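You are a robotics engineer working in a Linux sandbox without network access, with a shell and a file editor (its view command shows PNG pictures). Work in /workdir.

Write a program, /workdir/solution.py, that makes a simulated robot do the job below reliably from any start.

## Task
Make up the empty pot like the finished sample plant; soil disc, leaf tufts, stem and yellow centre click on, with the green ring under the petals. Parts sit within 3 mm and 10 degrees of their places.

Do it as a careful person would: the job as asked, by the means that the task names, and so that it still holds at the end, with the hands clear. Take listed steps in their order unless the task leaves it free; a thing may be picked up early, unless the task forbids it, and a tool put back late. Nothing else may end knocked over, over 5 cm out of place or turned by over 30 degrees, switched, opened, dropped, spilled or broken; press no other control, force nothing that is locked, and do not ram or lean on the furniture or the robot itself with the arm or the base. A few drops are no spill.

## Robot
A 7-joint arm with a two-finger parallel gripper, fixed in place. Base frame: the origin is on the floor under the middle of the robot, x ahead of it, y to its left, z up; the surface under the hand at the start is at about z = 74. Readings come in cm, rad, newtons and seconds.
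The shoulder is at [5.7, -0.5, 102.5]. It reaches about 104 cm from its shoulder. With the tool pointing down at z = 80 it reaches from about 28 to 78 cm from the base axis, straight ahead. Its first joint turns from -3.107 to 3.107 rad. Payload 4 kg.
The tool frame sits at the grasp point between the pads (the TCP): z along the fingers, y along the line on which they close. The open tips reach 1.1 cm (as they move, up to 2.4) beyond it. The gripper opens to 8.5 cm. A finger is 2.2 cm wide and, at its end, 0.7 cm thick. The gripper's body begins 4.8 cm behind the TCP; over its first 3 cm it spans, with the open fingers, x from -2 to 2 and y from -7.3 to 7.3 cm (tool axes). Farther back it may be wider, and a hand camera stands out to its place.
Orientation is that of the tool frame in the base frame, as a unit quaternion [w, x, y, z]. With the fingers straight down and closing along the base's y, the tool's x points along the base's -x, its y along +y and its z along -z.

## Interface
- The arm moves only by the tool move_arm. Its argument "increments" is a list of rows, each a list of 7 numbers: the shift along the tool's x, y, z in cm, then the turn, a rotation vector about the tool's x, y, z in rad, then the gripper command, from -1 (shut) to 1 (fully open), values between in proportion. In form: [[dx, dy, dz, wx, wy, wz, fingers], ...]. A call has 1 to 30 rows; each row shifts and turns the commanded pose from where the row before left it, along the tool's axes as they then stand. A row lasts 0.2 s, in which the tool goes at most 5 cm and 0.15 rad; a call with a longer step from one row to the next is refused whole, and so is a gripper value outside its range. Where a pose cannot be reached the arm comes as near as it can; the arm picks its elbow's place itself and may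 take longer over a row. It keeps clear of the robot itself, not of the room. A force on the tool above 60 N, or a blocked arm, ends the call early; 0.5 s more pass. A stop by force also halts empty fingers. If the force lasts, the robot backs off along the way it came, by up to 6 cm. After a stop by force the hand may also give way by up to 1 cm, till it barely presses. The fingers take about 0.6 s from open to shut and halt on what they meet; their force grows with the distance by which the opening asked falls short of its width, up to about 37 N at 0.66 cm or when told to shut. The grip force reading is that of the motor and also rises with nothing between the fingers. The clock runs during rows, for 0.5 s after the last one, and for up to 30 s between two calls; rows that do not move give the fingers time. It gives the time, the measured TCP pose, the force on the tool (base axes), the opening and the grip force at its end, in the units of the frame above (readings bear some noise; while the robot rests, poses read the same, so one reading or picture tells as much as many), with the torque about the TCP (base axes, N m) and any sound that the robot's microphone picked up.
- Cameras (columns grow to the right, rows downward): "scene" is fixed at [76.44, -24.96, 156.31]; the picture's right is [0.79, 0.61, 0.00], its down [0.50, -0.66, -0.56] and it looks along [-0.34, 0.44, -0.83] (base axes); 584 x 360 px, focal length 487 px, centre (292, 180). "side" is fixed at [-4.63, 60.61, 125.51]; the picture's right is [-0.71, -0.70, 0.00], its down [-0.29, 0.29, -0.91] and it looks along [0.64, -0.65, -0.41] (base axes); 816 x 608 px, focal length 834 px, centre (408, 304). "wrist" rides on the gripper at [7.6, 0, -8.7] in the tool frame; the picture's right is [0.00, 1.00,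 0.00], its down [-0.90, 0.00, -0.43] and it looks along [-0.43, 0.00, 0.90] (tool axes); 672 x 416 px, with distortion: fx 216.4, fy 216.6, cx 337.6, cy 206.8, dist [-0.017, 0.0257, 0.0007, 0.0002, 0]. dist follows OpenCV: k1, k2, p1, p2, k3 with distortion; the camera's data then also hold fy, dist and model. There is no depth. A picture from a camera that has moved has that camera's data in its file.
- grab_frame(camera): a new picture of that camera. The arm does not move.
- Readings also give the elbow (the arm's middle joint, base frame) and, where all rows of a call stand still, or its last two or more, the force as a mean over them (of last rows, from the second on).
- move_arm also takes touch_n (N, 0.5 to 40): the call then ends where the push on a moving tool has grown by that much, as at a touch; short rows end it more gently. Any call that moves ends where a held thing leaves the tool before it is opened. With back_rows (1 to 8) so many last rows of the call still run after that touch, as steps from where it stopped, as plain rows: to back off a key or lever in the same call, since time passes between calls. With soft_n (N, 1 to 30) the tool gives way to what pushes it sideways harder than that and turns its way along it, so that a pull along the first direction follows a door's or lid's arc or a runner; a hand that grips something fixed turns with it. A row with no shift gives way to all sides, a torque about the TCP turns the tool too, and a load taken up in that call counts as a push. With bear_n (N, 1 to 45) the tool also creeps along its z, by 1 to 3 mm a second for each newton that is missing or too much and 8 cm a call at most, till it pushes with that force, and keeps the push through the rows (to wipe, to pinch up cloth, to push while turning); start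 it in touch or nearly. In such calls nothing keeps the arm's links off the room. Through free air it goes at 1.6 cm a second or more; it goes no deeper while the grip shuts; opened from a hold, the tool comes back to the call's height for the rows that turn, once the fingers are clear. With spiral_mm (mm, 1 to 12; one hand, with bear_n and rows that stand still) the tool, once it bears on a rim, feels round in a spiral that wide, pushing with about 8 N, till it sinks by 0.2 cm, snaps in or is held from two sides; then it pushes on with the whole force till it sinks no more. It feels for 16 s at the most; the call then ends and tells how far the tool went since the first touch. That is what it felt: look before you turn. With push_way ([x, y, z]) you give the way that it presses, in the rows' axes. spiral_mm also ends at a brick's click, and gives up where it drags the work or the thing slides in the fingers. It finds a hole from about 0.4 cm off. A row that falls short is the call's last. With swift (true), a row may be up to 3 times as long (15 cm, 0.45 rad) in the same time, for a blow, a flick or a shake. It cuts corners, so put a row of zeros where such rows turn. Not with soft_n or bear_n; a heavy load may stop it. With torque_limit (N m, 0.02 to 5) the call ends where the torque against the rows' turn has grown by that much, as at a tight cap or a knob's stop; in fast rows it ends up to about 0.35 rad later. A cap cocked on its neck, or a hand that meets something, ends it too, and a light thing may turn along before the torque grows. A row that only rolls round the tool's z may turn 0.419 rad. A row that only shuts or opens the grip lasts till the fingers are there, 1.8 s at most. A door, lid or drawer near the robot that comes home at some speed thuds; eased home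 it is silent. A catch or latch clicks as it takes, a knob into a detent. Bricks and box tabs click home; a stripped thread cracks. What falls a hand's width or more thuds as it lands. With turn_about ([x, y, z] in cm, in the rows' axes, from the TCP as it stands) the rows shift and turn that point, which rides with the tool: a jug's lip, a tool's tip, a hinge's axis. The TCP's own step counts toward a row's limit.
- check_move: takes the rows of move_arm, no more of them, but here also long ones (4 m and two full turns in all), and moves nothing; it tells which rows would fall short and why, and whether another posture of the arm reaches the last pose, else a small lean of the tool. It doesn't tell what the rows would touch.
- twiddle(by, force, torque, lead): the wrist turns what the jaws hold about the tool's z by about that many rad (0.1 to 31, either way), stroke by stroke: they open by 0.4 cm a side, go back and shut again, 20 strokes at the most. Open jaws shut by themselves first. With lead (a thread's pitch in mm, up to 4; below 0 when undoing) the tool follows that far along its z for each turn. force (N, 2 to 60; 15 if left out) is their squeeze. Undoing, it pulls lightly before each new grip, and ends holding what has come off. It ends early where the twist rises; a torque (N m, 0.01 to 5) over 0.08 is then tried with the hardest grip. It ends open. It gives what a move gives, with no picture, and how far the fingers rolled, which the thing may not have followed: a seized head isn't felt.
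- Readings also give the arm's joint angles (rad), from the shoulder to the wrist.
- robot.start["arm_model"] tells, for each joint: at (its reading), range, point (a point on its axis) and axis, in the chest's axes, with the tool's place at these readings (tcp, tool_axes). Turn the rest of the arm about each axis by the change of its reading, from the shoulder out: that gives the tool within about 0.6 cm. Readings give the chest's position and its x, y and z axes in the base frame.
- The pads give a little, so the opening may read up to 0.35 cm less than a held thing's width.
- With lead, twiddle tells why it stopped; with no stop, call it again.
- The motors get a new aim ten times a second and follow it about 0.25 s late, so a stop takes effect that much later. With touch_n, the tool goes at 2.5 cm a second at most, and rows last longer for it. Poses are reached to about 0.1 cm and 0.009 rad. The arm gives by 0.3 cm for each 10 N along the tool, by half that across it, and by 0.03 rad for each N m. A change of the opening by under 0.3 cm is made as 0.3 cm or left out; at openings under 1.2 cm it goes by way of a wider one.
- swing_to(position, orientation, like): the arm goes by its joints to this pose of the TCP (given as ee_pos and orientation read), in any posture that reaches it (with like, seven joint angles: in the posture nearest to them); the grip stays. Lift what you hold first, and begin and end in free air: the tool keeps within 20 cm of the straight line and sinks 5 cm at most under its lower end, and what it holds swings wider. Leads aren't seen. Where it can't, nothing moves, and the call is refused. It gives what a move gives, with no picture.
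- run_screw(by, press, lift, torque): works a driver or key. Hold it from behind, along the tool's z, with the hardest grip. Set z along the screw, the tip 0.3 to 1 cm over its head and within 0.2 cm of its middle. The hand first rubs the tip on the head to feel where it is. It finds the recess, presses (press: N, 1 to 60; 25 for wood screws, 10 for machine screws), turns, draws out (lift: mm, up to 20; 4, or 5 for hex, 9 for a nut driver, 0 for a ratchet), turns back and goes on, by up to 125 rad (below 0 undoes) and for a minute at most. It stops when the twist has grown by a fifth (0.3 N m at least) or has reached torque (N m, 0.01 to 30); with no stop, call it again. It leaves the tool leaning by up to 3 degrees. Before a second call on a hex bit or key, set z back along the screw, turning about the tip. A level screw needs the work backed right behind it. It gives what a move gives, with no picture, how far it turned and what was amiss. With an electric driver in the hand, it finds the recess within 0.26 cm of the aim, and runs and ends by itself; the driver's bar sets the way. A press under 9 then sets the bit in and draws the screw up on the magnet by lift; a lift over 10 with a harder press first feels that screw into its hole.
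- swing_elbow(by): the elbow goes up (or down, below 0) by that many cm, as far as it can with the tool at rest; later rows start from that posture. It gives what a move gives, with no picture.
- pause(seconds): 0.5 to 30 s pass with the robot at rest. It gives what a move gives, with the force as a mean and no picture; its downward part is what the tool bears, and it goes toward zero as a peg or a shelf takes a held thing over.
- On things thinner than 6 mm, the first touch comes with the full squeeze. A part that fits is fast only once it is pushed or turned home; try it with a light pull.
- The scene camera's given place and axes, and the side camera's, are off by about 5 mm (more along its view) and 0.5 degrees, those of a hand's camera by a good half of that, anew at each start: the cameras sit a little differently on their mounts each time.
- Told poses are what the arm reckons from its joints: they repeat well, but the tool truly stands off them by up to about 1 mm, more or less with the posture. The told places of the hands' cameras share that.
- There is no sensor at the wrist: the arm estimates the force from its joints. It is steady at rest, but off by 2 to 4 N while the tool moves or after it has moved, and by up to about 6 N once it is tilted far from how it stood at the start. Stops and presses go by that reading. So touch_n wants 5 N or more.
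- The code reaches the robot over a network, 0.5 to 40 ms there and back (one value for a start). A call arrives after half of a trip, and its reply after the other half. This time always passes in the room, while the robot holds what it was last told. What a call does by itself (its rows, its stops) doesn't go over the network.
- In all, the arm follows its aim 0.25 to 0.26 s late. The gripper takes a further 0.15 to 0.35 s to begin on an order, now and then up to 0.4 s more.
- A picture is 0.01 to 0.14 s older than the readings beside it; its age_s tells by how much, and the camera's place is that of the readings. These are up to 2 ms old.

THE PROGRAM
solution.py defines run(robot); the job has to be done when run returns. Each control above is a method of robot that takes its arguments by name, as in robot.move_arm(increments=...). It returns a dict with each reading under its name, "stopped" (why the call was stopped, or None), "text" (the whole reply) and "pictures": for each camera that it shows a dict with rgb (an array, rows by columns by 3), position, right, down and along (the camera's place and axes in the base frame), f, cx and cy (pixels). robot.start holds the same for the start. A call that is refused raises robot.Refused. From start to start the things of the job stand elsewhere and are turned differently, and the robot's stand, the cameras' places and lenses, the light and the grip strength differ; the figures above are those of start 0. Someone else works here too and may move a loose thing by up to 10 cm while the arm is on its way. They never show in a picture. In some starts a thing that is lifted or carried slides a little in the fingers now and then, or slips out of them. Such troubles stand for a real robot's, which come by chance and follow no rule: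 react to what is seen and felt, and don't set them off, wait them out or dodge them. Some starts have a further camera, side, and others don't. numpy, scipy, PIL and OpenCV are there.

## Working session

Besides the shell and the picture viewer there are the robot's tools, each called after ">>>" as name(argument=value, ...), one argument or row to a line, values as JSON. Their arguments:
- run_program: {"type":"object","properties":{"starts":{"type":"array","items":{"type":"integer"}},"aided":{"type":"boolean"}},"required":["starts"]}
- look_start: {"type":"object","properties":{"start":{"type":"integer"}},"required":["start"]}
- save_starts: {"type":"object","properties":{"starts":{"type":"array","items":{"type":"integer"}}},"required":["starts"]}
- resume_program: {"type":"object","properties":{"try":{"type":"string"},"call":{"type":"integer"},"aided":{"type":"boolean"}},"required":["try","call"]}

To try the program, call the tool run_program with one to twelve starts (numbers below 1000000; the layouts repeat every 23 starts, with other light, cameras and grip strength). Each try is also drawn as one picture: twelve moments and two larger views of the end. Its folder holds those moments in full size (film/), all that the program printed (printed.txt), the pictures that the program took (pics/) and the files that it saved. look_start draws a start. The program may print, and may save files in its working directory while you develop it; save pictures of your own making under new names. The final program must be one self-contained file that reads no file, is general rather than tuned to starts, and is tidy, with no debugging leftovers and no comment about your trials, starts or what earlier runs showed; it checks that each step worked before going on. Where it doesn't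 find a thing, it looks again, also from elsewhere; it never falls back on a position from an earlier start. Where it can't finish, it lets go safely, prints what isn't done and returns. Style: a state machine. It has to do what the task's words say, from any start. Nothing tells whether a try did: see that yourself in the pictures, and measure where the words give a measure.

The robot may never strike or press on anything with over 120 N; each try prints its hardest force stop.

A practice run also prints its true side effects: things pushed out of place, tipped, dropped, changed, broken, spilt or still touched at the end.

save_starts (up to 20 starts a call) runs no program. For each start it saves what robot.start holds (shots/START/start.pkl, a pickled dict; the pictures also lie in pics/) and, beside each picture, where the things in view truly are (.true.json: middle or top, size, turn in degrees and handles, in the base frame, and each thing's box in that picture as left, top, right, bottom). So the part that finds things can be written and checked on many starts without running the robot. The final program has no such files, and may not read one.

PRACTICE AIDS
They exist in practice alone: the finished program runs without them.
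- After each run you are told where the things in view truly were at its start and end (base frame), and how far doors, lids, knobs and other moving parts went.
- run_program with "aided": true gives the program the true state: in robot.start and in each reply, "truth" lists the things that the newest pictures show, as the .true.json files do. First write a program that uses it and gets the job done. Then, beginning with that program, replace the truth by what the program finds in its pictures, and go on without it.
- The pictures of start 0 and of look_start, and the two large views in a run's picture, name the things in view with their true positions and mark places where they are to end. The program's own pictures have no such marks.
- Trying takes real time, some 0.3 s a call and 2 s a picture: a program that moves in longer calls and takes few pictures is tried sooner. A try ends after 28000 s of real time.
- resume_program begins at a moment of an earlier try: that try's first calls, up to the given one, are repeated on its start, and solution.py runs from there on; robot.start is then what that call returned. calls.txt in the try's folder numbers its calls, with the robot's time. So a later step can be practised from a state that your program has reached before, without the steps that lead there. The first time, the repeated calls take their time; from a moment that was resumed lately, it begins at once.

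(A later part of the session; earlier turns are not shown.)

```bash
cd /workdir && cat src/g_arm.py src/dev_tail.py
```

```text
# ---------------------------------------------------------------- the arm

SHOULDER = np.array([6.0, 0.0, 102.5])
UPPER_ARM, FOREARM, WRIST_TO_TCP = 42.0, 31.4, 31.0
POINTING_DOWN = np.diag([1.0, -1.0, -1.0])
GIVE = 0.03  # how far the arm yields for each newton along the tool


class Setback(Exception):
    """Something went otherwise than planned, and the work has to be looked at afresh."""


def hand_axes(heading, pitch=0.0):
    """The hand pointing down with its camera on this side; pitch swings the tips that way."""
    return turn(UP * heading) @ POINTING_DOWN @ turn([0, pitch, 0])


def tilt_and_heading(tool):
    tilt = swing(-UP, tool[:3, 2])
    return tilt, bearing(turn(-tilt) @ tool[:3, 0])


def wrist_of(tool):
    return place(tool, -WRIST_TO_TCP * UP) - SHOULDER


def outwards(point):
    return bearing(point[:2] - SHOULDER[:2])


def strain(tool, slack=0.0):
    """How awkward a pose is for the arm with its elbow up; infinite if it cannot take it."""
    wrist = wrist_of(tool)
    span = np.linalg.norm(wrist)
    if not 27 - slack < span < 71.3 + slack:
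        return np.inf
    slope = (np.arcsin(wrist[2] / span)
             - np.arccos((span ** 2 + FOREARM ** 2 - UPPER_ARM ** 2) / (2 * span * FOREARM)))
    forearm = np.cos(slope) * level(bearing(wrist)) + np.sin(slope) * UP
    bend = swing(tool[:3, 2], forearm)
    roll = np.arccos(np.clip(unit(bend) @ tool[:3, 1], -1, 1))
    if np.linalg.norm(bend) > 1.93 + slack / 20 or roll > 2.65 + slack / 10:
        return np.inf
    return 0.1 * roll ** 2 + max(0, span - 69) / 4 + 3 * max(0, 0.35 - np.linalg.norm(bend))


def interpolate(start, goal, step=3.0):
    """Poses from start to goal that turn the hand the way its last joint has room to."""
    (tilt0, heading0), (tilt1, heading1) = tilt_and_heading(start), tilt_and_heading(goal)
    side0, side1 = bearing(wrist_of(start)), bearing(wrist_of(goal))
    sweep = wrap(heading1 - side1) - wrap(heading0 - side0) + wrap(side1 - side0)
    shift = goal[:3, 3] - start[:3, 3]
    count = 1 + int(max(np.linalg.norm(shift) / step, (abs(sweep) + np.linalg.norm(tilt1 - tilt0)) / 0.13))
    return [frame(start[:3, 3] + shift * s, turn(tilt0 + (tilt1 - tilt0) * s) @ hand_axes(heading0 + sweep * s))
            for s in np.linspace(0, 1, count + 1)]


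class Arm:
    """The robot's controls in terms of poses, and its latest readings."""

    def __init__(self, robot):
        self.robot, self.eye = robot, Eye()
        self.command, self.holding, self.clicked = 1.0, None, False
        self.read(robot.start)

    def read(self, reply):
        w, x, y, z = reply['orientation']
        self.tool = frame(reply['ee_pos'], Rotation.from_quat([x, y, z, w]).as_matrix())
        self.gap, self.force = reply['finger_gap'], np.array(reply['force'], float)
        self.text = reply.get('text') or ''
        self.clicked |= any(line.startswith('heard') and 'snap' in line for line in self.text.splitlines())
        if self.holding is not None and self.gap < self.holding - 0.6:
            self.holding = None
            raise Setback('the part slipped out of the fingers')

    def send(self, steps, **options):
        """Run steps (shift and turn along the tool's axes); tells whether a touch ended them."""
        rows = [[float(value) for value in (*step, self.command)] for step in steps]
        for first in range(0, len(rows), 30):
            reply = self.robot.move_arm(increments=rows[first:first + 30], **options)
            self.read(reply)
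            if reply['stopped'] and not options:
                raise Setback(f'the arm was stopped: {reply["stopped"]}')
            if reply['stopped']:
                return True
        return False

    def follow(self, waypoints):
        poses = [self.tool]
        for waypoint in waypoints:
            poses += interpolate(poses[-1], waypoint, 3.5)[1:]
        steps = [seen_from(a, b) for a, b in zip(poses, poses[1:])]
        self.send([(*step[:3, 3], *turn_vector(step[:3, :3])) for step in steps])
        if np.linalg.norm(self.tool[:3, 3] - poses[-1][:3, 3]) > 1.0:
            raise Setback('the arm fell short of its goal')

    def shift(self, vector, step=3.0, **options):
        count = 1 + int(np.linalg.norm(vector) / step)
        return self.send([(*(self.tool[:3, :3].T @ vector / count), 0, 0, 0)] * count, **options)

    def feel(self, vector, force=5.0, step=0.2):
        """Shift slowly until something is touched; tells whether it was."""
        return self.shift(vector, step, touch_n=force)

    def bear(self, direction, force, rows=5, **options):
        way = [float(value) for value in self.tool[:3, :3].T @ direction]
        self.send([(0,) * 6] * rows, bear_n=force, push_way=way, **options)

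    def open(self, gap):
        self.holding = None
        command = float(np.clip(2 * gap / FULL_GAP - 1, -1, 1))
        if command != self.command:
            self.command = command
            self.send([(0,) * 6])

    def shut(self):
        self.command = -1.0
        self.send([(0,) * 6])
        self.send([(0,) * 6])

    def unfold(self, goal):
        """Go by the joints to this pose, in the posture with the elbow up."""
        side = bearing(wrist_of(goal))
        x, y, z, w = Rotation.from_matrix(goal[:3, :3]).as_quat()
        like = [side, 0.3, 0, 1.4, 0, 1.0, wrap(tilt_and_heading(goal)[1] - side)]
        self.read(self.robot.swing_to(position=goal[:3, 3].tolist(), orientation=[w, x, y, z],
                                      like=[float(angle) for angle in like]))

    def look(self):
        picture = self.robot.grab_frame(camera='wrist')['pictures']['wrist']
        if self.eye.balance is None:
            self.eye.balance = white_balance(picture['rgb'])
        return View(picture, self.tool, self.gap, self.eye)


def route(start, goal, body, posts):
    """Waypoints that lift a body of points (tool frame) over the posts on its way."""
    poses = interpolate(start, goal, 2.0)
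    for _ in range(2):
        heights = []
        for pose in poses:
            points = place(pose, body)
            from_ends = min(apart(pose[:3, 3], end[:3, 3]) for end in (start, goal))
            floor = BOARD_Z + min(9.5, 1.5 + from_ends)
            heights.append(pose[2, 3] + max(rise_needed(points, posts, 1.8), floor - points[:, 2].min()))
        heights = maximum_filter1d(heights, 3)
        heights = np.minimum(np.maximum.accumulate(heights), np.maximum.accumulate(heights[::-1])[::-1])
        poses = [within_reach(shifted(pose, (z - pose[2, 3]) * UP)) for pose, z in zip(poses, heights)]
    return poses[:1] + poses + poses[-1:] + [goal]


def within_reach(tool):
    """The pose, drawn in towards the shoulder if the arm cannot stretch so far."""
    wrist = wrist_of(tool)
    excess = np.hypot(*wrist[:2]) - np.sqrt(max(72.3 ** 2 - wrist[2] ** 2, 0))
    return shifted(tool, -max(excess, 0) * level(bearing(wrist)))

import pickle as _pk, time as _tm, traceback as _tb, builtins as _bi
np.set_printoptions(precision=2,suppress=True,linewidth=200)
_NM={'empty flower pot':POT,'soil disc':DISC,'leaf tuft':TUFT,'flower stem':STEM,'sepal ring':SEPALS,'petal ring':PETALS,'flower centre':CENTRE}
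_G=dict(log=None,shots=[],truth=None,calls=0,state='',job=None,clock=0)
def _L(*a): _G['log'].write(' '.join(str(x) for x in a)+'\n'); _G['log'].flush()
def print(*a): _L('>>',*a); (_bi.print(f"[{_G['calls']}]",*a) if 'fitted' not in a[0] else None)
_STD=('clock','ee_pos','orientation','force','torque','finger_gap','gripper_force','joint angles','elbow','joints allow','chest')
class _Rob:
    def __init__(s,r): s.r=r; s.start=r.start; s.Refused=r.Refused
    def __getattr__(s,n):
        def f(**kw):
            d=getattr(s.r,n)(**kw); _G['calls']+=1
            if d.get('truth'): _G['truth']=d['truth']
            if n=='grab_frame':
                p=dict(d['pictures']['wrist']); a=_G['job'].arm; p['rgb']=cv2.imencode('.png',p['rgb'])[1]
                j=_G['job']; p.update(p=a.tool[:3,3].copy(),R=a.tool[:3,:3].copy(),gap=a.gap,truth=d.get('truth'),tag=_G['state'],cam='wrist',held=j.held,call=_G['calls'],kind=j.part.kind.name if j.part else None)
                _G['shots'].append(p); _L(f"   #{_G['calls']} pic {len(_G['shots'])-1}")
            else:
                _G['clock']=d['clock']; x=' ; '.join(l for l in d['text'].split('\n') if not l.startswith(_STD))
                o={k:v for k,v in kw.items() if k not in('increments','push_way','position','orientation','like')}
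                j=_G['job']; h=''
                if _G['state']=='insert' and j.held is not None:
                    w,a,b,c=d['orientation']; T=frame(d['ee_pos'],Rotation.from_quat([a,b,c,w]).as_matrix()); h='rel '+str(turn(-UP*bearing(T[:,0]))@((T@j.held)[:3,3]-j.seat[:3,3]))
                _L(f"   #{_G['calls']} {len(kw.get('increments',[]))}r {o or ''} {d['ee_pos']} F{d['force']} g{d['finger_gap']} q7={d['joint angles'][6]:.2f} q3={d['joint angles'][2]:.2f} {h} {x[:260]}")
            return d
        return f
def _cmp(th):
    c=[t for t in _G['truth'] or [] if _NM.get(t['name']) is th.kind]
    s=f"{th.kind.name} {th.middle} lean {np.degrees(lean(th.pose)):.0f} h{np.degrees(bearing(th.pose[:,2])):.0f}"
    if c: t=min(c,key=lambda t:apart(t['centre'],th.middle)); s+=f" err {th.middle-t['centre']} tilt {t['tilt']}"
    return s
def _wrap(name):
    f=getattr(Job,name)
    def g(s,*a,**k):
        _G['state']=name; t=_tm.process_time(); _L(f"== {name} {s.part.kind.name if s.part else ''} t={_G['clock']} call={_G['calls']}")
        r=f(s,*a,**k)
        if name=='survey': [_L('   ',_cmp(t)) for t in [s.pot]+s.loose]
        if name=='steady_pot': _L('   ',_cmp(s.pot))
        if name=='inspect': _L('   ',_cmp(s.part))
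        if name in('grasp','aim') and s.held is not None: _L('    held',s.held[:3,3],s.held[:3,2],_cmp(s.in_hand()[0]))
        if name=='aim' and s.seat is not None: _L('    seat',s.seat[:3,3],'vs pot',s.seat[:3,3]-(s.pot.pose@s.place)[:3,3],_cmp(s.pot))
        if _tm.process_time()-t>3: _L(f'    cpu {_tm.process_time()-t:.1f}')
        return r
    g.__name__=name; setattr(Job,name,g)
for _n in _STATES if '_STATES' in globals() else 'find_work survey steady_pot choose inspect grasp lay_flat aim insert release recover finish give_up'.split(): _wrap(_n)
_fit0=fit
def fit(model,pose,views,*a,**k):
    r=_fit0(model,pose,views,*a,**k)
    if _G['state'] in('grasp','aim','release','insert','finish'): _L(f"      fit n={len(model)} v={len(views)} score {r[1]:.2f} moved {r[0][:3,3]-pose[:3,3]} rot {np.degrees(turn_vector(r[0][:3,:3]@pose[:3,:3].T))}")
    return r
def run(robot):
    _G['log']=open('log.txt','w'); j=_G['job']=Job(_Rob(robot))
    try: j.run()
    except Exception: _bi.print(_tb.format_exc()[-1500:]); _L(_tb.format_exc())
    _bi.print('clock',_G['clock'],'calls',_G['calls'],'cpu',round(_tm.process_time()))
    _pk.dump(dict(shots=_G['shots'],mounting=j.arm.eye.mounting,balance=j.arm.eye.balance),open('dev.pkl','wb'))
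```

```bash
cd /workdir && sed -n 1,300p src/h_job.py
```

```text
# ---------------------------------------------------------------- the job

MAX_SETBACKS = 14
MAX_TRIES = 8


def reaching(position, heading, pitch=0.0):
    """A pose of the hand here with the least further pitch outwards that the arm can take."""
    outward = level(outwards(position))
    for extra in np.arange(0, 0.6, 0.05):
        tool = frame(position, turn(np.cross(outward, UP) * extra) @ hand_axes(heading, pitch))
        if strain(tool) < np.inf:
            return tool
    return None


class Job:
    """A state machine: each state does one step and returns the next state."""

    def __init__(self, robot):
        self.robot, self.arm = robot, Arm(robot)
        self.board = self.plan = self.pot = None
        self.loose, self.clutter = [], []
        self.seated = []       # parts in place, with their poses in the pot's frame
        self.part = None       # the loose part that is being worked on
        self.held = None       # its pose in the tool frame, while it is held
        self.place = None      # its place, in the pot's frame
        self.seat = None       # the same place in the base frame, as last measured
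        self.views = []        # the latest close views of it
        self.shunned = []      # headings of the hand from which it could not be taken
        self.grasps = self.aims = self.setbacks = 0
        self.laid_flat = self.calibrated = False

    def run(self):
        state = self.find_work
        while state:
            try:
                state = state()
            except (Setback, self.robot.Refused) as trouble:
                self.setbacks += 1
                print(f'{state.__name__}: {trouble}')
                if state == self.give_up:
                    return
                state = self.recover if self.setbacks <= MAX_SETBACKS else self.give_up

    # ------------------------------------------------ what is where

    @property
    def wanted(self):
        return ASSEMBLY[len(self.seated):]

    def plant(self):
        if self.pot is None:
            return []
        return [self.pot] + [Thing(thing.kind, self.pot.pose @ thing.pose) for thing in self.seated]

    def plant_model(self):
        return POT.model + [solid for thing in self.seated for solid in model_at(thing.kind.model, thing.pose)]

    def in_hand(self, view=None):
        tool = self.arm.tool if view is None else view.tool
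        return [] if self.held is None else [Thing(self.part.kind, tool @ self.held)]

    def surroundings(self, *ignored):
        return [thing for thing in self.plant() + self.loose + self.clutter
                if thing not in ignored and not (thing is self.part and self.held is not None)]

    def posts(self, *ignored):
        return np.reshape([post for thing in self.surroundings(*ignored) for post in thing.posts()], (-1, 4))

    def body(self):
        """Points of the hand and of what it holds (tool frame)."""
        load = [] if self.held is None else Thing(self.part.kind, self.held).solids()
        return np.vstack([hand_points(self.arm.gap)] + load)

    def travel(self, goal, *ignored):
        self.arm.follow(route(self.arm.tool, goal, self.body(), self.posts(*ignored)))

    def look(self):
        """A view in which a held part counts as part of the hand."""
        view = self.arm.look()
        view.load = view.outline([solid for thing in self.in_hand() for solid in thing.solids()], 3)
        return view

    def look_round(self, target, heading, sides=(1, -1)):
        """Close views of a point from its left (1), its right (-1) or from behind (0)."""
        ahead, left = level(heading), level(heading + np.pi / 2)
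        body, posts, views = self.body(), self.posts(), []
        for side in sides:
            options = []
            for back, aside in ((3, 6), (3, 3), (0, 6), (0, 3), (-3, 6), (-3, 3), (6, 3)):
                position = target + 6 * UP - (back + 6 * (side == 0)) * ahead + side * aside * left
                position[2] += rise_needed(place(frame(position, hand_axes(heading)), body), posts, 2.0)
                tool = reaching(position, heading)
                if tool is not None:
                    tool[2, 3] += rise_needed(place(tool, body), posts, 1.5)
                    options.append((tool[2, 3] - 1.2 * aside + 0.4 * abs(back - 3) + strain(tool, 1), tool))
            if options:
                self.travel(min(options, key=lambda option: option[0])[1])
                views.append(self.look())
        return views

    # ------------------------------------------------ states: getting to know the table

    def find_work(self):
        """Unfold the arm and turn it until the camera has the whole board in view."""
        arm = self.arm
        first = heading = outwards(arm.tool[:3, 3])
        arm.open(FULL_GAP)
        arm.shift(max(0, 108 - arm.tool[2, 3]) * UP)
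        for attempt, sweep in enumerate((0.8, -0.8, 1.6, -1.6, 0, 0, 0)):
            station = frame(SHOULDER + 38 * level(heading) + 6 * UP, hand_axes(heading, 0.44))
            arm.follow([station]) if attempt else arm.unfold(station)
            self.board, size = find_board([arm.look()])
            if self.board is not None and np.all(size > 0.9 * BOARD_SIZE):
                break
            heading = first + sweep if self.board is None else outwards(self.board[:3, 3])
        if self.board is None:
            raise Setback('the board is not in sight')
        return self.survey

    def survey(self):
        """Look over the table from several stations and find all that is still needed."""
        self.arm.open(FULL_GAP)
        views = []
        for stations in (((-20, -22), (0, -22), (0, 5), (0, 32), (-20, 32), (-20, 5)),
                         ((-28, -9), (-10, -36), (-10, -9), (8, -9), (8, 18), (-10, 18), (-10, 44), (-28, 18))):
            for x, y in stations:
                position = place(self.board, [x - 5.7, y, 102])
                tool = reaching(position, bearing(self.board[:, 0]), 0.2)
                if tool is not None and strain(tool) < np.inf:
                    self.travel(tool)
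                    views.append(self.look())
            missing = self.take_stock(views)
            if not missing:
                return self.steady_pot if not self.seated else self.choose
        if self.pot is None or self.wanted[0] in missing and not any(t.kind is self.wanted[0] for t in self.loose):
            raise Setback('not found: ' + ', '.join(kind.name for kind in missing))
        return self.steady_pot if not self.seated else self.choose

    def take_stock(self, views):
        """Find everything in the survey's views; gives the kinds that are missing."""
        if not self.calibrated:
            self.arm.eye.mounting, self.calibrated = calibrate(views), True
            board, size = find_board(views)
            if np.all(size > 0.9 * BOARD_SIZE):
                self.board = board
        self.plan = Plan(self.board, (-45, -55), (35, 60), 0.3)
        self.plan.mark_table(views)
        self.bare = self.plan.occupied(views, 'wood', TABLE_Z)
        self.clutter = find_clutter(self.plan, views)
        self.loose, self.part = [], None
        if not (self.seated and self.track_plant(views)):
            self.find_plant(views)
        missing = list(self.wanted)
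        for thing in find(self.wanted, views, self.plan, self.surroundings()):
            if thing.kind in missing and not (self.pot and apart(thing.middle, self.pot.middle) < 4.5):
                missing.remove(thing.kind)
                self.loose.append(thing)
        return missing + [POT] * (self.pot is None)

    def track_plant(self, views):
        """Bring the pot's pose up to date if it is still about where it was."""
        spin = 0.05 if self.seated else 0
        others = [thing for thing in self.surroundings() if thing in self.loose + self.clutter]
        pose, score = fit(self.plant_model(), self.pot.pose, views, (0.6, 0.6, 0), 0, spin, others)
        if score > 0.72:
            self.pot.pose = pose
        return score > 0.72

    def find_plant(self, views):
        """Find the pot afresh, with whatever it already holds."""
        if not self.seated:
            self.pot = next(iter(find([POT], views, self.plan, self.clutter)), None)
            return
        found = self.plan.occupied(views, 'drab', BOARD_Z + 6.5) | self.plan.occupied(views, 'green', BOARD_Z + 6.5)
        model, options = self.plant_model(), []
        for points in self.plan.blobs(found, POT.radius):
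            centre = points.mean(axis=0)
            poses = [frame(centre + self.plan.ground(centre) * UP, turn(UP * angle))
                     for angle in np.arange(24) * np.pi / 12]
            pose = max(poses, key=lambda pose: agreement(patches_of(model, pose, views, self.clutter), pose))
            if apart(centre, self.pot.middle) < 18:
                options.append(fit(model, pose, views, (1.5, 1.5, 0), 0, 0.3, self.clutter))
        pose, score = max(options, key=lambda option: option[1], default=(None, 0))
        if score < 0.65:
            raise Setback('the pot is not in sight')
        self.pot.pose = pose

    def steady_pot(self):
        """See that the pot stands flat; one that hangs over the board's edge is slid clear."""
        home = self.pot.middle
        for _ in range(4):
            views = self.look_round(self.pot.point(POT.height + 2), outwards(self.pot.middle), (1, 0, -1))
            found = find([POT], views, self.plan, self.surroundings(self.pot), self.pot.middle)
            if not found:
                raise Setback('the pot is not where it was')
            self.pot = found[0]
            foot = self.pot.pose[:3, 3]
            inside = self.plan.inside(foot)
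            inward = unit([self.plan.inside(foot + step) - inside for step in np.diag([0.1, 0.1, 0])])
            if lean(self.pot.pose) > 0.04 and -4.8 < inside < 1:
                slide = -inward * (4.7 + inside)
            elif lean(self.pot.pose) > 0.06:
                slide = unit(self.pot.pose[:3, 2] * [1, 1, 0]) * 1.5
            elif -1 < inside < 3:
                slide = inward * (4 - inside)
            else:
                break
            allowed = 4.4 - apart(self.pot.middle, home) + 3.75 * lean(self.pot.pose)
            if allowed < 0.4:
                break
            self.slide_pot(unit(slide), min(np.linalg.norm(slide), allowed))
        return self.choose

    def slide_pot(self, way, distance):
        """Push the pot along with the shut fingers, low on its wall so that it does not tip."""
        self.arm.open(0)
        body, posts = self.body(), self.posts(self.pot)
        wall = self.pot.point(2.0) - 4.35 * way
        wall[2] = BOARD_Z + 1.3
        options = []
        for heading in bearing(way) + np.arange(8) * np.pi / 4:
            for slant in (0.35, 0.5):
                axes = turn(np.cross(way, UP) * slant) @ hand_axes(heading)
                points = body @ axes.T
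                low = points[:, 2] < points[:, 2].min() + 1.5
                tool = frame(wall - way * np.max(points[low] @ way) - UP * points[:, 2].min(), axes)
                start, end = shifted(tool, -2.5 * way), shifted(tool, distance * way)
                room = min(clearance(place(pose, body), posts) for pose in (start, tool, end))
                upper = place(tool, body)[points[:, 2] > points[:, 2].min() + 4]
                if room > 0.5 and clearance(upper, self.pot.posts()) > 0.2:
                    options.append((strain(start) + strain(end) + slant - room / 2, start))
        cost, start = min(options, key=lambda option: option[0], default=(np.inf, None))
        if cost < np.inf:
            self.travel(shifted(start, 3 * UP))
            if not self.arm.feel(-3 * UP, 8, 0.5):
                self.arm.feel((2.5 + distance) * way, 12, 0.4)
                self.arm.shift(-2.5 * way)
                self.pot.pose = shifted(self.pot.pose, distance * way)
            self.arm.shift(10 * UP)

    # ------------------------------------------------ states: taking a part

    def choose(self):
        """Pick the next part in the order of assembly."""
        if not self.wanted:
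            return self.finish
        candidates = [thing for thing in self.loose if thing.kind is self.wanted[0]]
        if not candidates:
            return self.survey
        self.part = min(candidates, key=lambda thing: apart(thing.middle, self.pot.middle))
        return self.inspect

    def inspect(self):
        """Measure the part from close by; it may no longer be where the survey saw it."""
        part = self.part
        self.grasps += 1
        if self.grasps > MAX_TRIES:
            return self.give_up
        tool = self.plan_grasp()
        heading = outwards(part.middle) if tool is None or lean(part.pose) > 1 else tilt_and_heading(tool)[1]
        top = part.middle * [1, 1, 0] + UP * max(post[3] for post in part.posts())
        sides = (1, 0, -1) if part.kind in (DISC, PETALS) or lean(part.pose) > 1 else (1, -1)
        self.views = self.look_round(top, heading, sides)
        found = [thing for thing in find([part.kind], self.views, self.plan, self.surroundings(part), part.middle)
                 if all(apart(thing.middle, other.middle) > 2.5 for other in self.plant() + self.loose
                        if other is not part and other.kind.colour == part.kind.colour)]
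        if not found:
            raise Setback(f'the {part.kind.name} is not where it was')
        moved = apart(found[0].middle, part.middle)
        part.pose = found[0].pose
        return self.inspect if moved > 3 else self.grasp

    def grasp_at(self, spin, pitch):
        """The tool's pose on the part, turned about its axis and pitched about the closing line."""
        kind, pose = self.part.kind, self.part.pose
        axes = pose[:3, :3] if kind is PETALS else turn(UP * bearing(pose[:, 2])) @ turn([0, lean(pose), 0])
        axes = axes @ hand_axes(spin, pitch)
        hold = self.part.point(kind.hold if lean(pose) < 1 or kind.height > 5 else kind.height / 2)
        floor = self.part.point(kind.floor)[2] if lean(pose) < 1 else self.plan.ground(hold) + 0.15
        slant = np.arccos(np.clip(-axes[2, 2], -1, 1)) if lean(pose) > 1 else abs(pitch)
        depth = min(max(kind.depth, 0.7 * (lean(pose) > 1)), (hold[2] - floor - 0.85 * np.sin(slant)) / np.cos(slant))
        if depth < 0.15 or slant > 1.05:
            return None
        return frame(hold - axes[:, 2] * (finger_tip(kind.width) - depth), axes)

    def plan_grasp(self):
        """The best free way to take the part: as straight along its axis as reach and room allow."""
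        kind, tilted = self.part.kind, lean(self.part.pose)
        spins = np.arange(6) * np.pi / 3 if kind is PETALS else np.arange(24) * np.pi / 12
        pitches = np.arange(-0.5, 0.51, 0.1)
        if tilted > 1:
            pitches = np.arange(-2.6, 2.61, 0.1)
        posts, options = self.posts(self.part), []
        for spin in spins:
            for pitch in pitches:
                tool = self.grasp_at(spin, pitch)
                if tool is None or abs(tool[2, 1]) > (0.05 if tilted > 1 else 0.35):
```

```bash
cd /workdir && sed -n 300,580p src/h_job.py
```

```text
                if tool is None or abs(tool[2, 1]) > (0.05 if tilted > 1 else 0.35):
                    continue
                shun = sum(abs(np.sin(tilt_and_heading(tool)[1] - heading)) < 0.5 for heading in self.shunned)
                cost = (strain(tool) + strain(shifted(tool, 10 * UP), 0.5) + 3 * shun + 3 * abs(tool[2, 1])
                        + (4 if pitch > 0 or tilted > 1 else 6) * abs(pitch))
                if cost < np.inf:
                    options.append((cost, tool))
        opened = hand_points(kind.opening)
        body = np.vstack([opened, hand_points(kind.width)])
        best = (np.inf, None)
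        for cost, tool in sorted(options, key=lambda option: option[0]):
            if cost > best[0]:
                break
            points = place(tool, body)
            room = clearance(points, posts)
            height = points[:, 2] - self.plan.ground(points)
            behind = height[body[:, 2] < -3].min()
            cost += 3 * max(0, 1.3 - room) + 8 * max(0, 0.15 - height.min()) + max(0, 2.5 - behind)
            if room > 0.25 and behind > 1.2 and height.min() > -0.25 and cost < best[0]:
                best = (cost, shifted(tool, max(0, 0.1 - height.min()) * UP))
        return best[1]

    def grasp(self):
        """Come down on the part after a last look, close on it and lift it."""
        arm, part, kind = self.arm, self.part, self.part.kind
        tool = self.plan_grasp()
        if tool is None:
            self.shunned = []
            raise Setback(f'no free way to take the {kind.name}')
        back = part.pose[:3, 2] if lean(part.pose) < 1 else UP
        grip = seen_from(part.pose, tool)
        arm.open(kind.opening)
        top = max(post[3] for post in part.posts())
        standoff = top + 0.6 - (tool[2, 3] - finger_tip(kind.opening)) if lean(part.pose) < 1 else 3.5
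        self.travel(shifted(tool, max(standoff, 2.2) * back), part)
        last = self.look()
        others = self.surroundings(part)
        pose, score = fit(kind.model, part.pose, [last], (0.3, 0.3, 0), others=others, blurs=(3, 1.5, 1))
        if score < 0.5 or apart(pose[:3, 3], part.pose[:3, 3]) > 0.6:
            arm.shift(3 * UP)
            return self.inspect
        part.pose = pose
        tool = pose @ grip
        arm.follow([shifted(tool, back * (back @ (arm.tool[:3, 3] - tool[:3, 3])))])
        arm.feel(tool[:3, 3] - arm.tool[:3, 3], 7, 0.4)
        if np.linalg.norm(arm.tool[:3, 3] - tool[:3, 3]) < 0.3:
            held = seen_from(arm.tool, part.pose)
            arm.shut()
            if abs(arm.gap - kind.width) < 0.45:
                held[1, 3] -= place(held, kind.hold * UP)[1]
                self.held, arm.holding, self.aims = held, arm.gap, 0
                arm.feel(1.5 * UP, 25, 0.5)
                arm.shift(2.5 * UP)
                self.measure_hold(self.look())
                crooked = lean(part.pose) > (0.1 if self.laid_flat else 0.035)
                return self.lay_flat if crooked and kind in (SEPALS, PETALS, CENTRE) else self.aim
        print(f'missed the {kind.name}')
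        self.shunned.append(tilt_and_heading(tool)[1])
        arm.open(kind.opening)
        arm.shift((standoff + 2) * back)
        return self.inspect

    def measure_hold(self, view, along=0.15):
        """Correct the held part's pose in the hand, where it may have shifted."""
        kind = self.part.kind
        view.load = None
        tilt = (0.03, 0.02, 0) if kind in (TUFT, STEM) else 0
        pose, score = fit(kind.model, view.tool @ self.held, [view], (0.15, 0.06, along), tilt,
                          0.1 if kind.period else 0, self.surroundings(), kind.hold * UP, view.tool[:3, :3])
        if score > 0.45:
            self.held = seen_from(view.tool, pose)
        return score

    def lay_flat(self):
        """Put the held part down on a bare piece of the table, as upright as can be."""
        arm, part, kind = self.arm, self.part, self.part.kind
        body, posts = self.body(), self.posts()
        spare = cv2.distanceTransform(self.bare, cv2.DIST_L2, 5) * self.plan.cell
        spots = self.plan.points(spare > 5.5)[::97]
        spots = [spot for spot in spots if 42 < apart(spot, SHOULDER * 0) < 62
                 and clearance(lathe((3.5, 0), (0, 0)) + spot + TABLE_Z * UP, posts) >= 3]
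        axis = self.held[:3, 2]
        full = np.arctan2(axis[0], -axis[2])
        pitches = np.linspace(full, 0, 2 + int(abs(full) / 0.08)) if kind.height < 5 else [full]
        best = (np.inf, None)
        for spot in sorted(spots, key=lambda spot: apart(spot, part.middle) - 0.5 * apart(spot, self.pot.middle))[:12]:
            for heading in outwards(spot) + np.arange(-5, 6) * 0.45:
                for pitch in pitches:
                    tool = frame(axes=hand_axes(heading, pitch))
                    tool[:3, 3] = spot - place(tool @ self.held, kind.height / 2 * UP) * [1, 1, 0]
                    tool[2, 3] += TABLE_Z - place(tool, body)[:, 2].min()
                    cost = strain(tool) + strain(shifted(tool, 10 * UP)) + 6 * lean(tool @ self.held)
                    cost += 0.03 * apart(spot, part.middle)
                    if cost < best[0]:
                        points = place(tool, body)
                        if (np.min((points[:, 2] - self.plan.ground(points))[body[:, 2] < -3]) > 2
                                and clearance(points, posts) > 1.5):
                            best = (cost, tool)
        if best[1] is None:
            raise Setback('no room to put the part down')
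        self.travel(shifted(best[1], 2.5 * UP))
        arm.feel(-2.8 * UP, 5)
        arm.shift(0.15 * UP)
        pose = arm.tool @ self.held
        if lean(pose) < 1:
            pose = frame(place(pose, kind.height / 2 * UP) * [1, 1, 0] + TABLE_Z * UP, turn(UP * bearing(pose[:, 0])))
        part.pose, self.held, self.laid_flat, self.shunned = pose, None, True, []
        arm.open(kind.opening)
        arm.shift(UP * (3 + kind.height - kind.hold))
        return self.inspect

    # ------------------------------------------------ states: fitting a part

    def plan_fitting(self):
        """Choose the part's place and the side from which the hand brings it there."""
        kind, options = self.part.kind, []
        taken = [thing.pose[:3, 3] for thing in self.seated if thing.kind is TUFT]
        offsets = [peg for peg in PEGS if all(apart(peg, other) > 1 for other in taken)] if kind is TUFT else [0 * UP]
        for offset in offsets:
            for spin in np.arange(120) * np.pi / 60:
                pose = frame(offset + kind.seat * UP, turn(UP * spin))
                tool = self.pot.pose @ pose @ np.linalg.inv(self.held)
                side = bearing(np.cross(UP, seen_from(self.pot.pose, tool)[:3, 1]))
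                cost = strain(tool) + strain(shifted(tool, 8 * UP), 0.5)
                if kind is DISC:
                    cost += 5 * abs(np.sin(2 * (bearing((self.pot.pose @ pose)[:, 0]) - outwards(self.pot.middle))))
                elif kind is TUFT:
                    cost += 10 * abs(wrap(side - bearing(offset)))
                elif kind is STEM:
                    cost += 3 * abs(np.sin(2 * side))
                options.append((cost, pose))
        cost, self.place = min(options, key=lambda option: option[0])
        return cost < np.inf

    def tool_over_seat(self, height, offset=(0, 0, 0)):
        return shifted(self.seat @ frame(height * UP) @ np.linalg.inv(self.held), offset)

    def aim(self):
        """Carry the part to the pot and measure its place and its pose in the hand."""
        arm, kind = self.arm, self.part.kind
        self.aims += 1
        if self.aims > 3 or not self.plan_fitting():
            return self.lay_flat
        self.seat = self.pot.pose @ self.place
        ahead = unit(np.cross(UP, self.tool_over_seat(0)[:3, 1]))
        left = np.cross(UP, ahead)
        offsets = {DISC: [7 * UP - 7 * ahead], TUFT: [4 * UP], STEM: [5 * UP]}.get(
            kind, [2 * UP + 6 * side * left for side in (1, -1)])
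        views = []
        for offset in offsets:
            tool = within_reach(self.tool_over_seat(kind.entry, offset))
            arm.follow([tool]) if views else self.travel(tool)
            views.append(self.look())
        if not self.track_plant(views):
            views = self.look_round(self.pot.point(24), outwards(self.pot.middle), (1, 0, -1))
            self.find_plant(views)
            return self.aim
        self.seat = self.pot.pose @ self.place
        self.measure_seat(views)
        self.measure_hold(views[-1])
        return self.insert

    def measure_seat(self, views):
        """Sharpen the place on the peg or the stem's pin that takes the part."""
        kind = self.part.kind
        tufts = [thing for thing in self.plant() if thing.kind is TUFT]
        if kind in (TUFT, STEM):
            pose, score = fit(PEG_MODEL, self.seat, views, (0.2, 0.2, 0), others=tufts, blurs=(2, 1))
            if score > 0.45:
                self.seat = pose
        elif kind is not DISC:
            stem = self.plant()[ASSEMBLY.index(STEM) + 1]
            below = self.plant()[-1]
            start = frame(stem.pose[:3, 3], below.pose[:3, :3])
            model = STEM.model[1:]
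            if below is not stem and below.kind is not STEM:
                model = STEM.model[1:3] + model_at(below.kind.model, seen_from(start, below.pose))
                model += painted('green', lathe((0.27, below.kind.seat - STEM.seat + 0.9), (0.27, 12.48)))
            spin = 0.3 if below.kind.period else 0
            pose, score = fit(model, start, views, (0.4, 0.4, 0.1), 0, spin, tufts + [self.pot][:0], blurs=(3, 1.5, 1))
            if score > 0.5:
                self.seat = shifted(self.seat, pose[:3, 3] - start[:3, 3])

    def height_over_seat(self):
        return seen_from(self.seat, self.arm.tool @ self.held)[2, 3]

    def line_up(self, height, offset):
        """Bring the part over its place, correcting for the arm's own small errors."""
        goal = self.tool_over_seat(height, offset)
        self.arm.follow([goal])
        for _ in range(2):
            error = (goal @ self.held - self.arm.tool @ self.held)[:3, 3] * [1, 1, 0]
            if np.abs(error).max() > 0.055:
                self.arm.shift(error)

    def insert(self):
        """Lower the part until it has found its way in, then push it home."""
        arm, kind = self.arm, self.part.kind
        down = -self.seat[:3, 2]
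        ahead = unit(np.cross(UP, arm.tool[:3, 1]))
        on_stem = kind.seat > 15
        offsets = [0 * UP] + [0.17 * turn(UP * k * np.pi / 3) @ ahead for k in (0, 3, 1, 2, 4, 5) if on_stem]
        arm.clicked = False
        arm.follow([self.tool_over_seat(max(self.height_over_seat(), kind.entry + 1))])
        for offset in offsets:
            self.line_up(kind.entry + 0.6, offset)
            arm.feel(down * (kind.entry + 1.3))
            if self.height_over_seat() > kind.entry - 0.35 and not on_stem:
                arm.bear(down, 8, 3, spiral_mm=5)
            if self.height_over_seat() < kind.entry - 0.35 or arm.clicked:
                for force in (14, 20, 26, 31):
                    if kind.clicks and not arm.clicked:
                        arm.bear(down, force)
                if arm.clicked if kind.clicks else self.height_over_seat() < 0.45:
                    return self.release
            arm.shift(-down * (kind.entry + 0.9 - self.height_over_seat()))
        print(f'the {kind.name} did not go in')
        return self.aim

    def release(self):
        """Let go of the fitted part, draw back and see that it stays."""
        arm, part, kind = self.arm, self.part, self.part.kind
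        up = self.seat[:3, 2]
        pose = seen_from(self.pot.pose, arm.tool @ self.held)
        if arm.force @ up > 3:
            arm.shift(up * GIVE * (arm.force @ up))
        self.held = None
        arm.open(kind.width + 0.9)
        arm.shift(up * (kind.height - kind.hold + kind.depth + 2.5))
        self.loose.remove(part)
        self.seated.append(Thing(kind, frame(self.place[:3, 3], turn(UP * bearing(pose[:, 0])))))
        if kind is DISC:
            self.pot.pose = self.pot.pose @ frame(axes=self.seated[0].pose[:3, :3])
            self.seated[0].pose = frame(self.place[:3, 3])
        view = self.look()
        self.track_plant([view])
        pose = self.plant()[-1].pose
        others = [thing for thing in self.plant()[1:-1] if thing.kind is TUFT]
        if kind is not DISC and fit(kind.model, pose, [view], (0.2, 0.2, 0), 0, 0.2 * bool(kind.period), others)[1] < 0.4:
            self.seated.pop()
            raise Setback(f'the {kind.name} did not stay in its place')
        print(f'{kind.name} fitted')
        self.part, self.shunned, self.grasps, self.laid_flat = None, [], 0, False
        return self.choose

    # ------------------------------------------------ states: ending and recovering

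    def recover(self):
        """Get clear of everything and start again from what can be seen."""
        if self.arm.holding is None:
            self.held = None
        self.arm.shift(np.clip(104 - self.arm.tool[2, 3], 0, 5) * UP)
        if self.held is not None:
            return self.lay_flat
        return self.survey if self.board is not None else self.find_work

    def park(self):
        heading = outwards(self.arm.tool[:3, 3])
        self.travel(frame(SHOULDER + 32 * level(heading) + 6 * UP, hand_axes(heading, 0.3)))

    def finish(self):
        self.park()
        print('the plant is made up')

    def give_up(self):
        print('not done: ' + ', '.join(kind.name for kind in self.wanted))
        if self.arm.holding is not None:
            self.lay_flat()
        self.park()


def run(robot):
    Job(robot).run()
```

>>> run_program(
  starts=[12],
  aided=true,
)

```text
start 12: the program ran to its end; ended at 793 s after 453 calls; force stops 0; side effects: none; picture: runs/010_start12/film.png
truly, at the start (base frame, cm): empty flower pot middle [64.4, -6.0, 78.6], turned -90.0 degrees; sepal ring middle [51.5, -15.9, 74.5], turned 103.0 degrees; petal ring middle [54.4, -6.6, 75.7], turned -62.0 degrees; soil disc middle [55.1, 8.0, 76.6], turned 69.0 degrees; leaf tuft middle [66.4, 12.1, 78.7], turned 116.0 degrees; leaf tuft middle [72.2, 9.8, 78.7], turned -20.0 degrees; leaf tuft middle [66.5, 23.5, 78.7], turned 117.0 degrees; leaf tuft middle [43.2, 18.0, 77.8], turned 48.0 degrees; flower stem middle [67.9, -16.5, 81.2], turned -90.0 degrees; flower centre middle [75.5, -13.1, 75.8], turned 103.0 degrees; tennis ball middle [61.4, -37.0, 78.6], turned 90.0 degrees; plant kit board middle [68.9, -6.0, 74.8], turned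 -90.0 degrees; blue odds dish middle [61.4, -37.0, 76.0], turned -90.0 degrees
truly, at the end (base frame, cm): empty flower pot middle [64.5, -4.1, 78.6], turned -101.0 degrees; sepal ring middle [51.5, -15.9, 74.5], turned 103.0 degrees; petal ring middle [54.5, -6.6, 75.7], turned -62.0 degrees; soil disc middle [64.5, -4.1, 82.5], turned 58.0 degrees; leaf tuft middle [65.1, -7.0, 85.4], turned 25.0 degrees; leaf tuft middle [67.3, -3.5, 85.4], turned -19.0 degrees; leaf tuft middle [61.6, -4.8, 85.4], turned -65.0 degrees; leaf tuft middle [42.4, 35.0, 77.8], turned -153.0 degrees; flower stem middle [68.0, -16.5, 81.2], turned -90.0 degrees; flower centre middle [75.6, -13.1, 75.8], turned 103.0 degrees
[74] the leaf tuft did not go in
[164] the leaf tuft did not go in
[174] the leaf tuft did not go in
[184] the leaf tuft did not go in
[212] the leaf tuft did not go in
[223] the leaf tuft did not go in
[236] the leaf tuft did not go in
[266] the leaf tuft did not go in
[277] the leaf tuft did not go in
[287] the leaf tuft did not go in
[324] the leaf tuft did not go in
[333] the leaf tuft did not go in
[342] the leaf tuft did not go in
[371] the leaf tuft did not go in
[382] the leaf tuft did not go in
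[394] the leaf tuft did not go in
[429] the leaf tuft did not go in
[437] the leaf tuft did not go in
[446] the leaf tuft did not go in
[452] not done: leaf tuft, stem, green ring, petal ring, yellow centre
clock 793.2 calls 453 cpu 44
```

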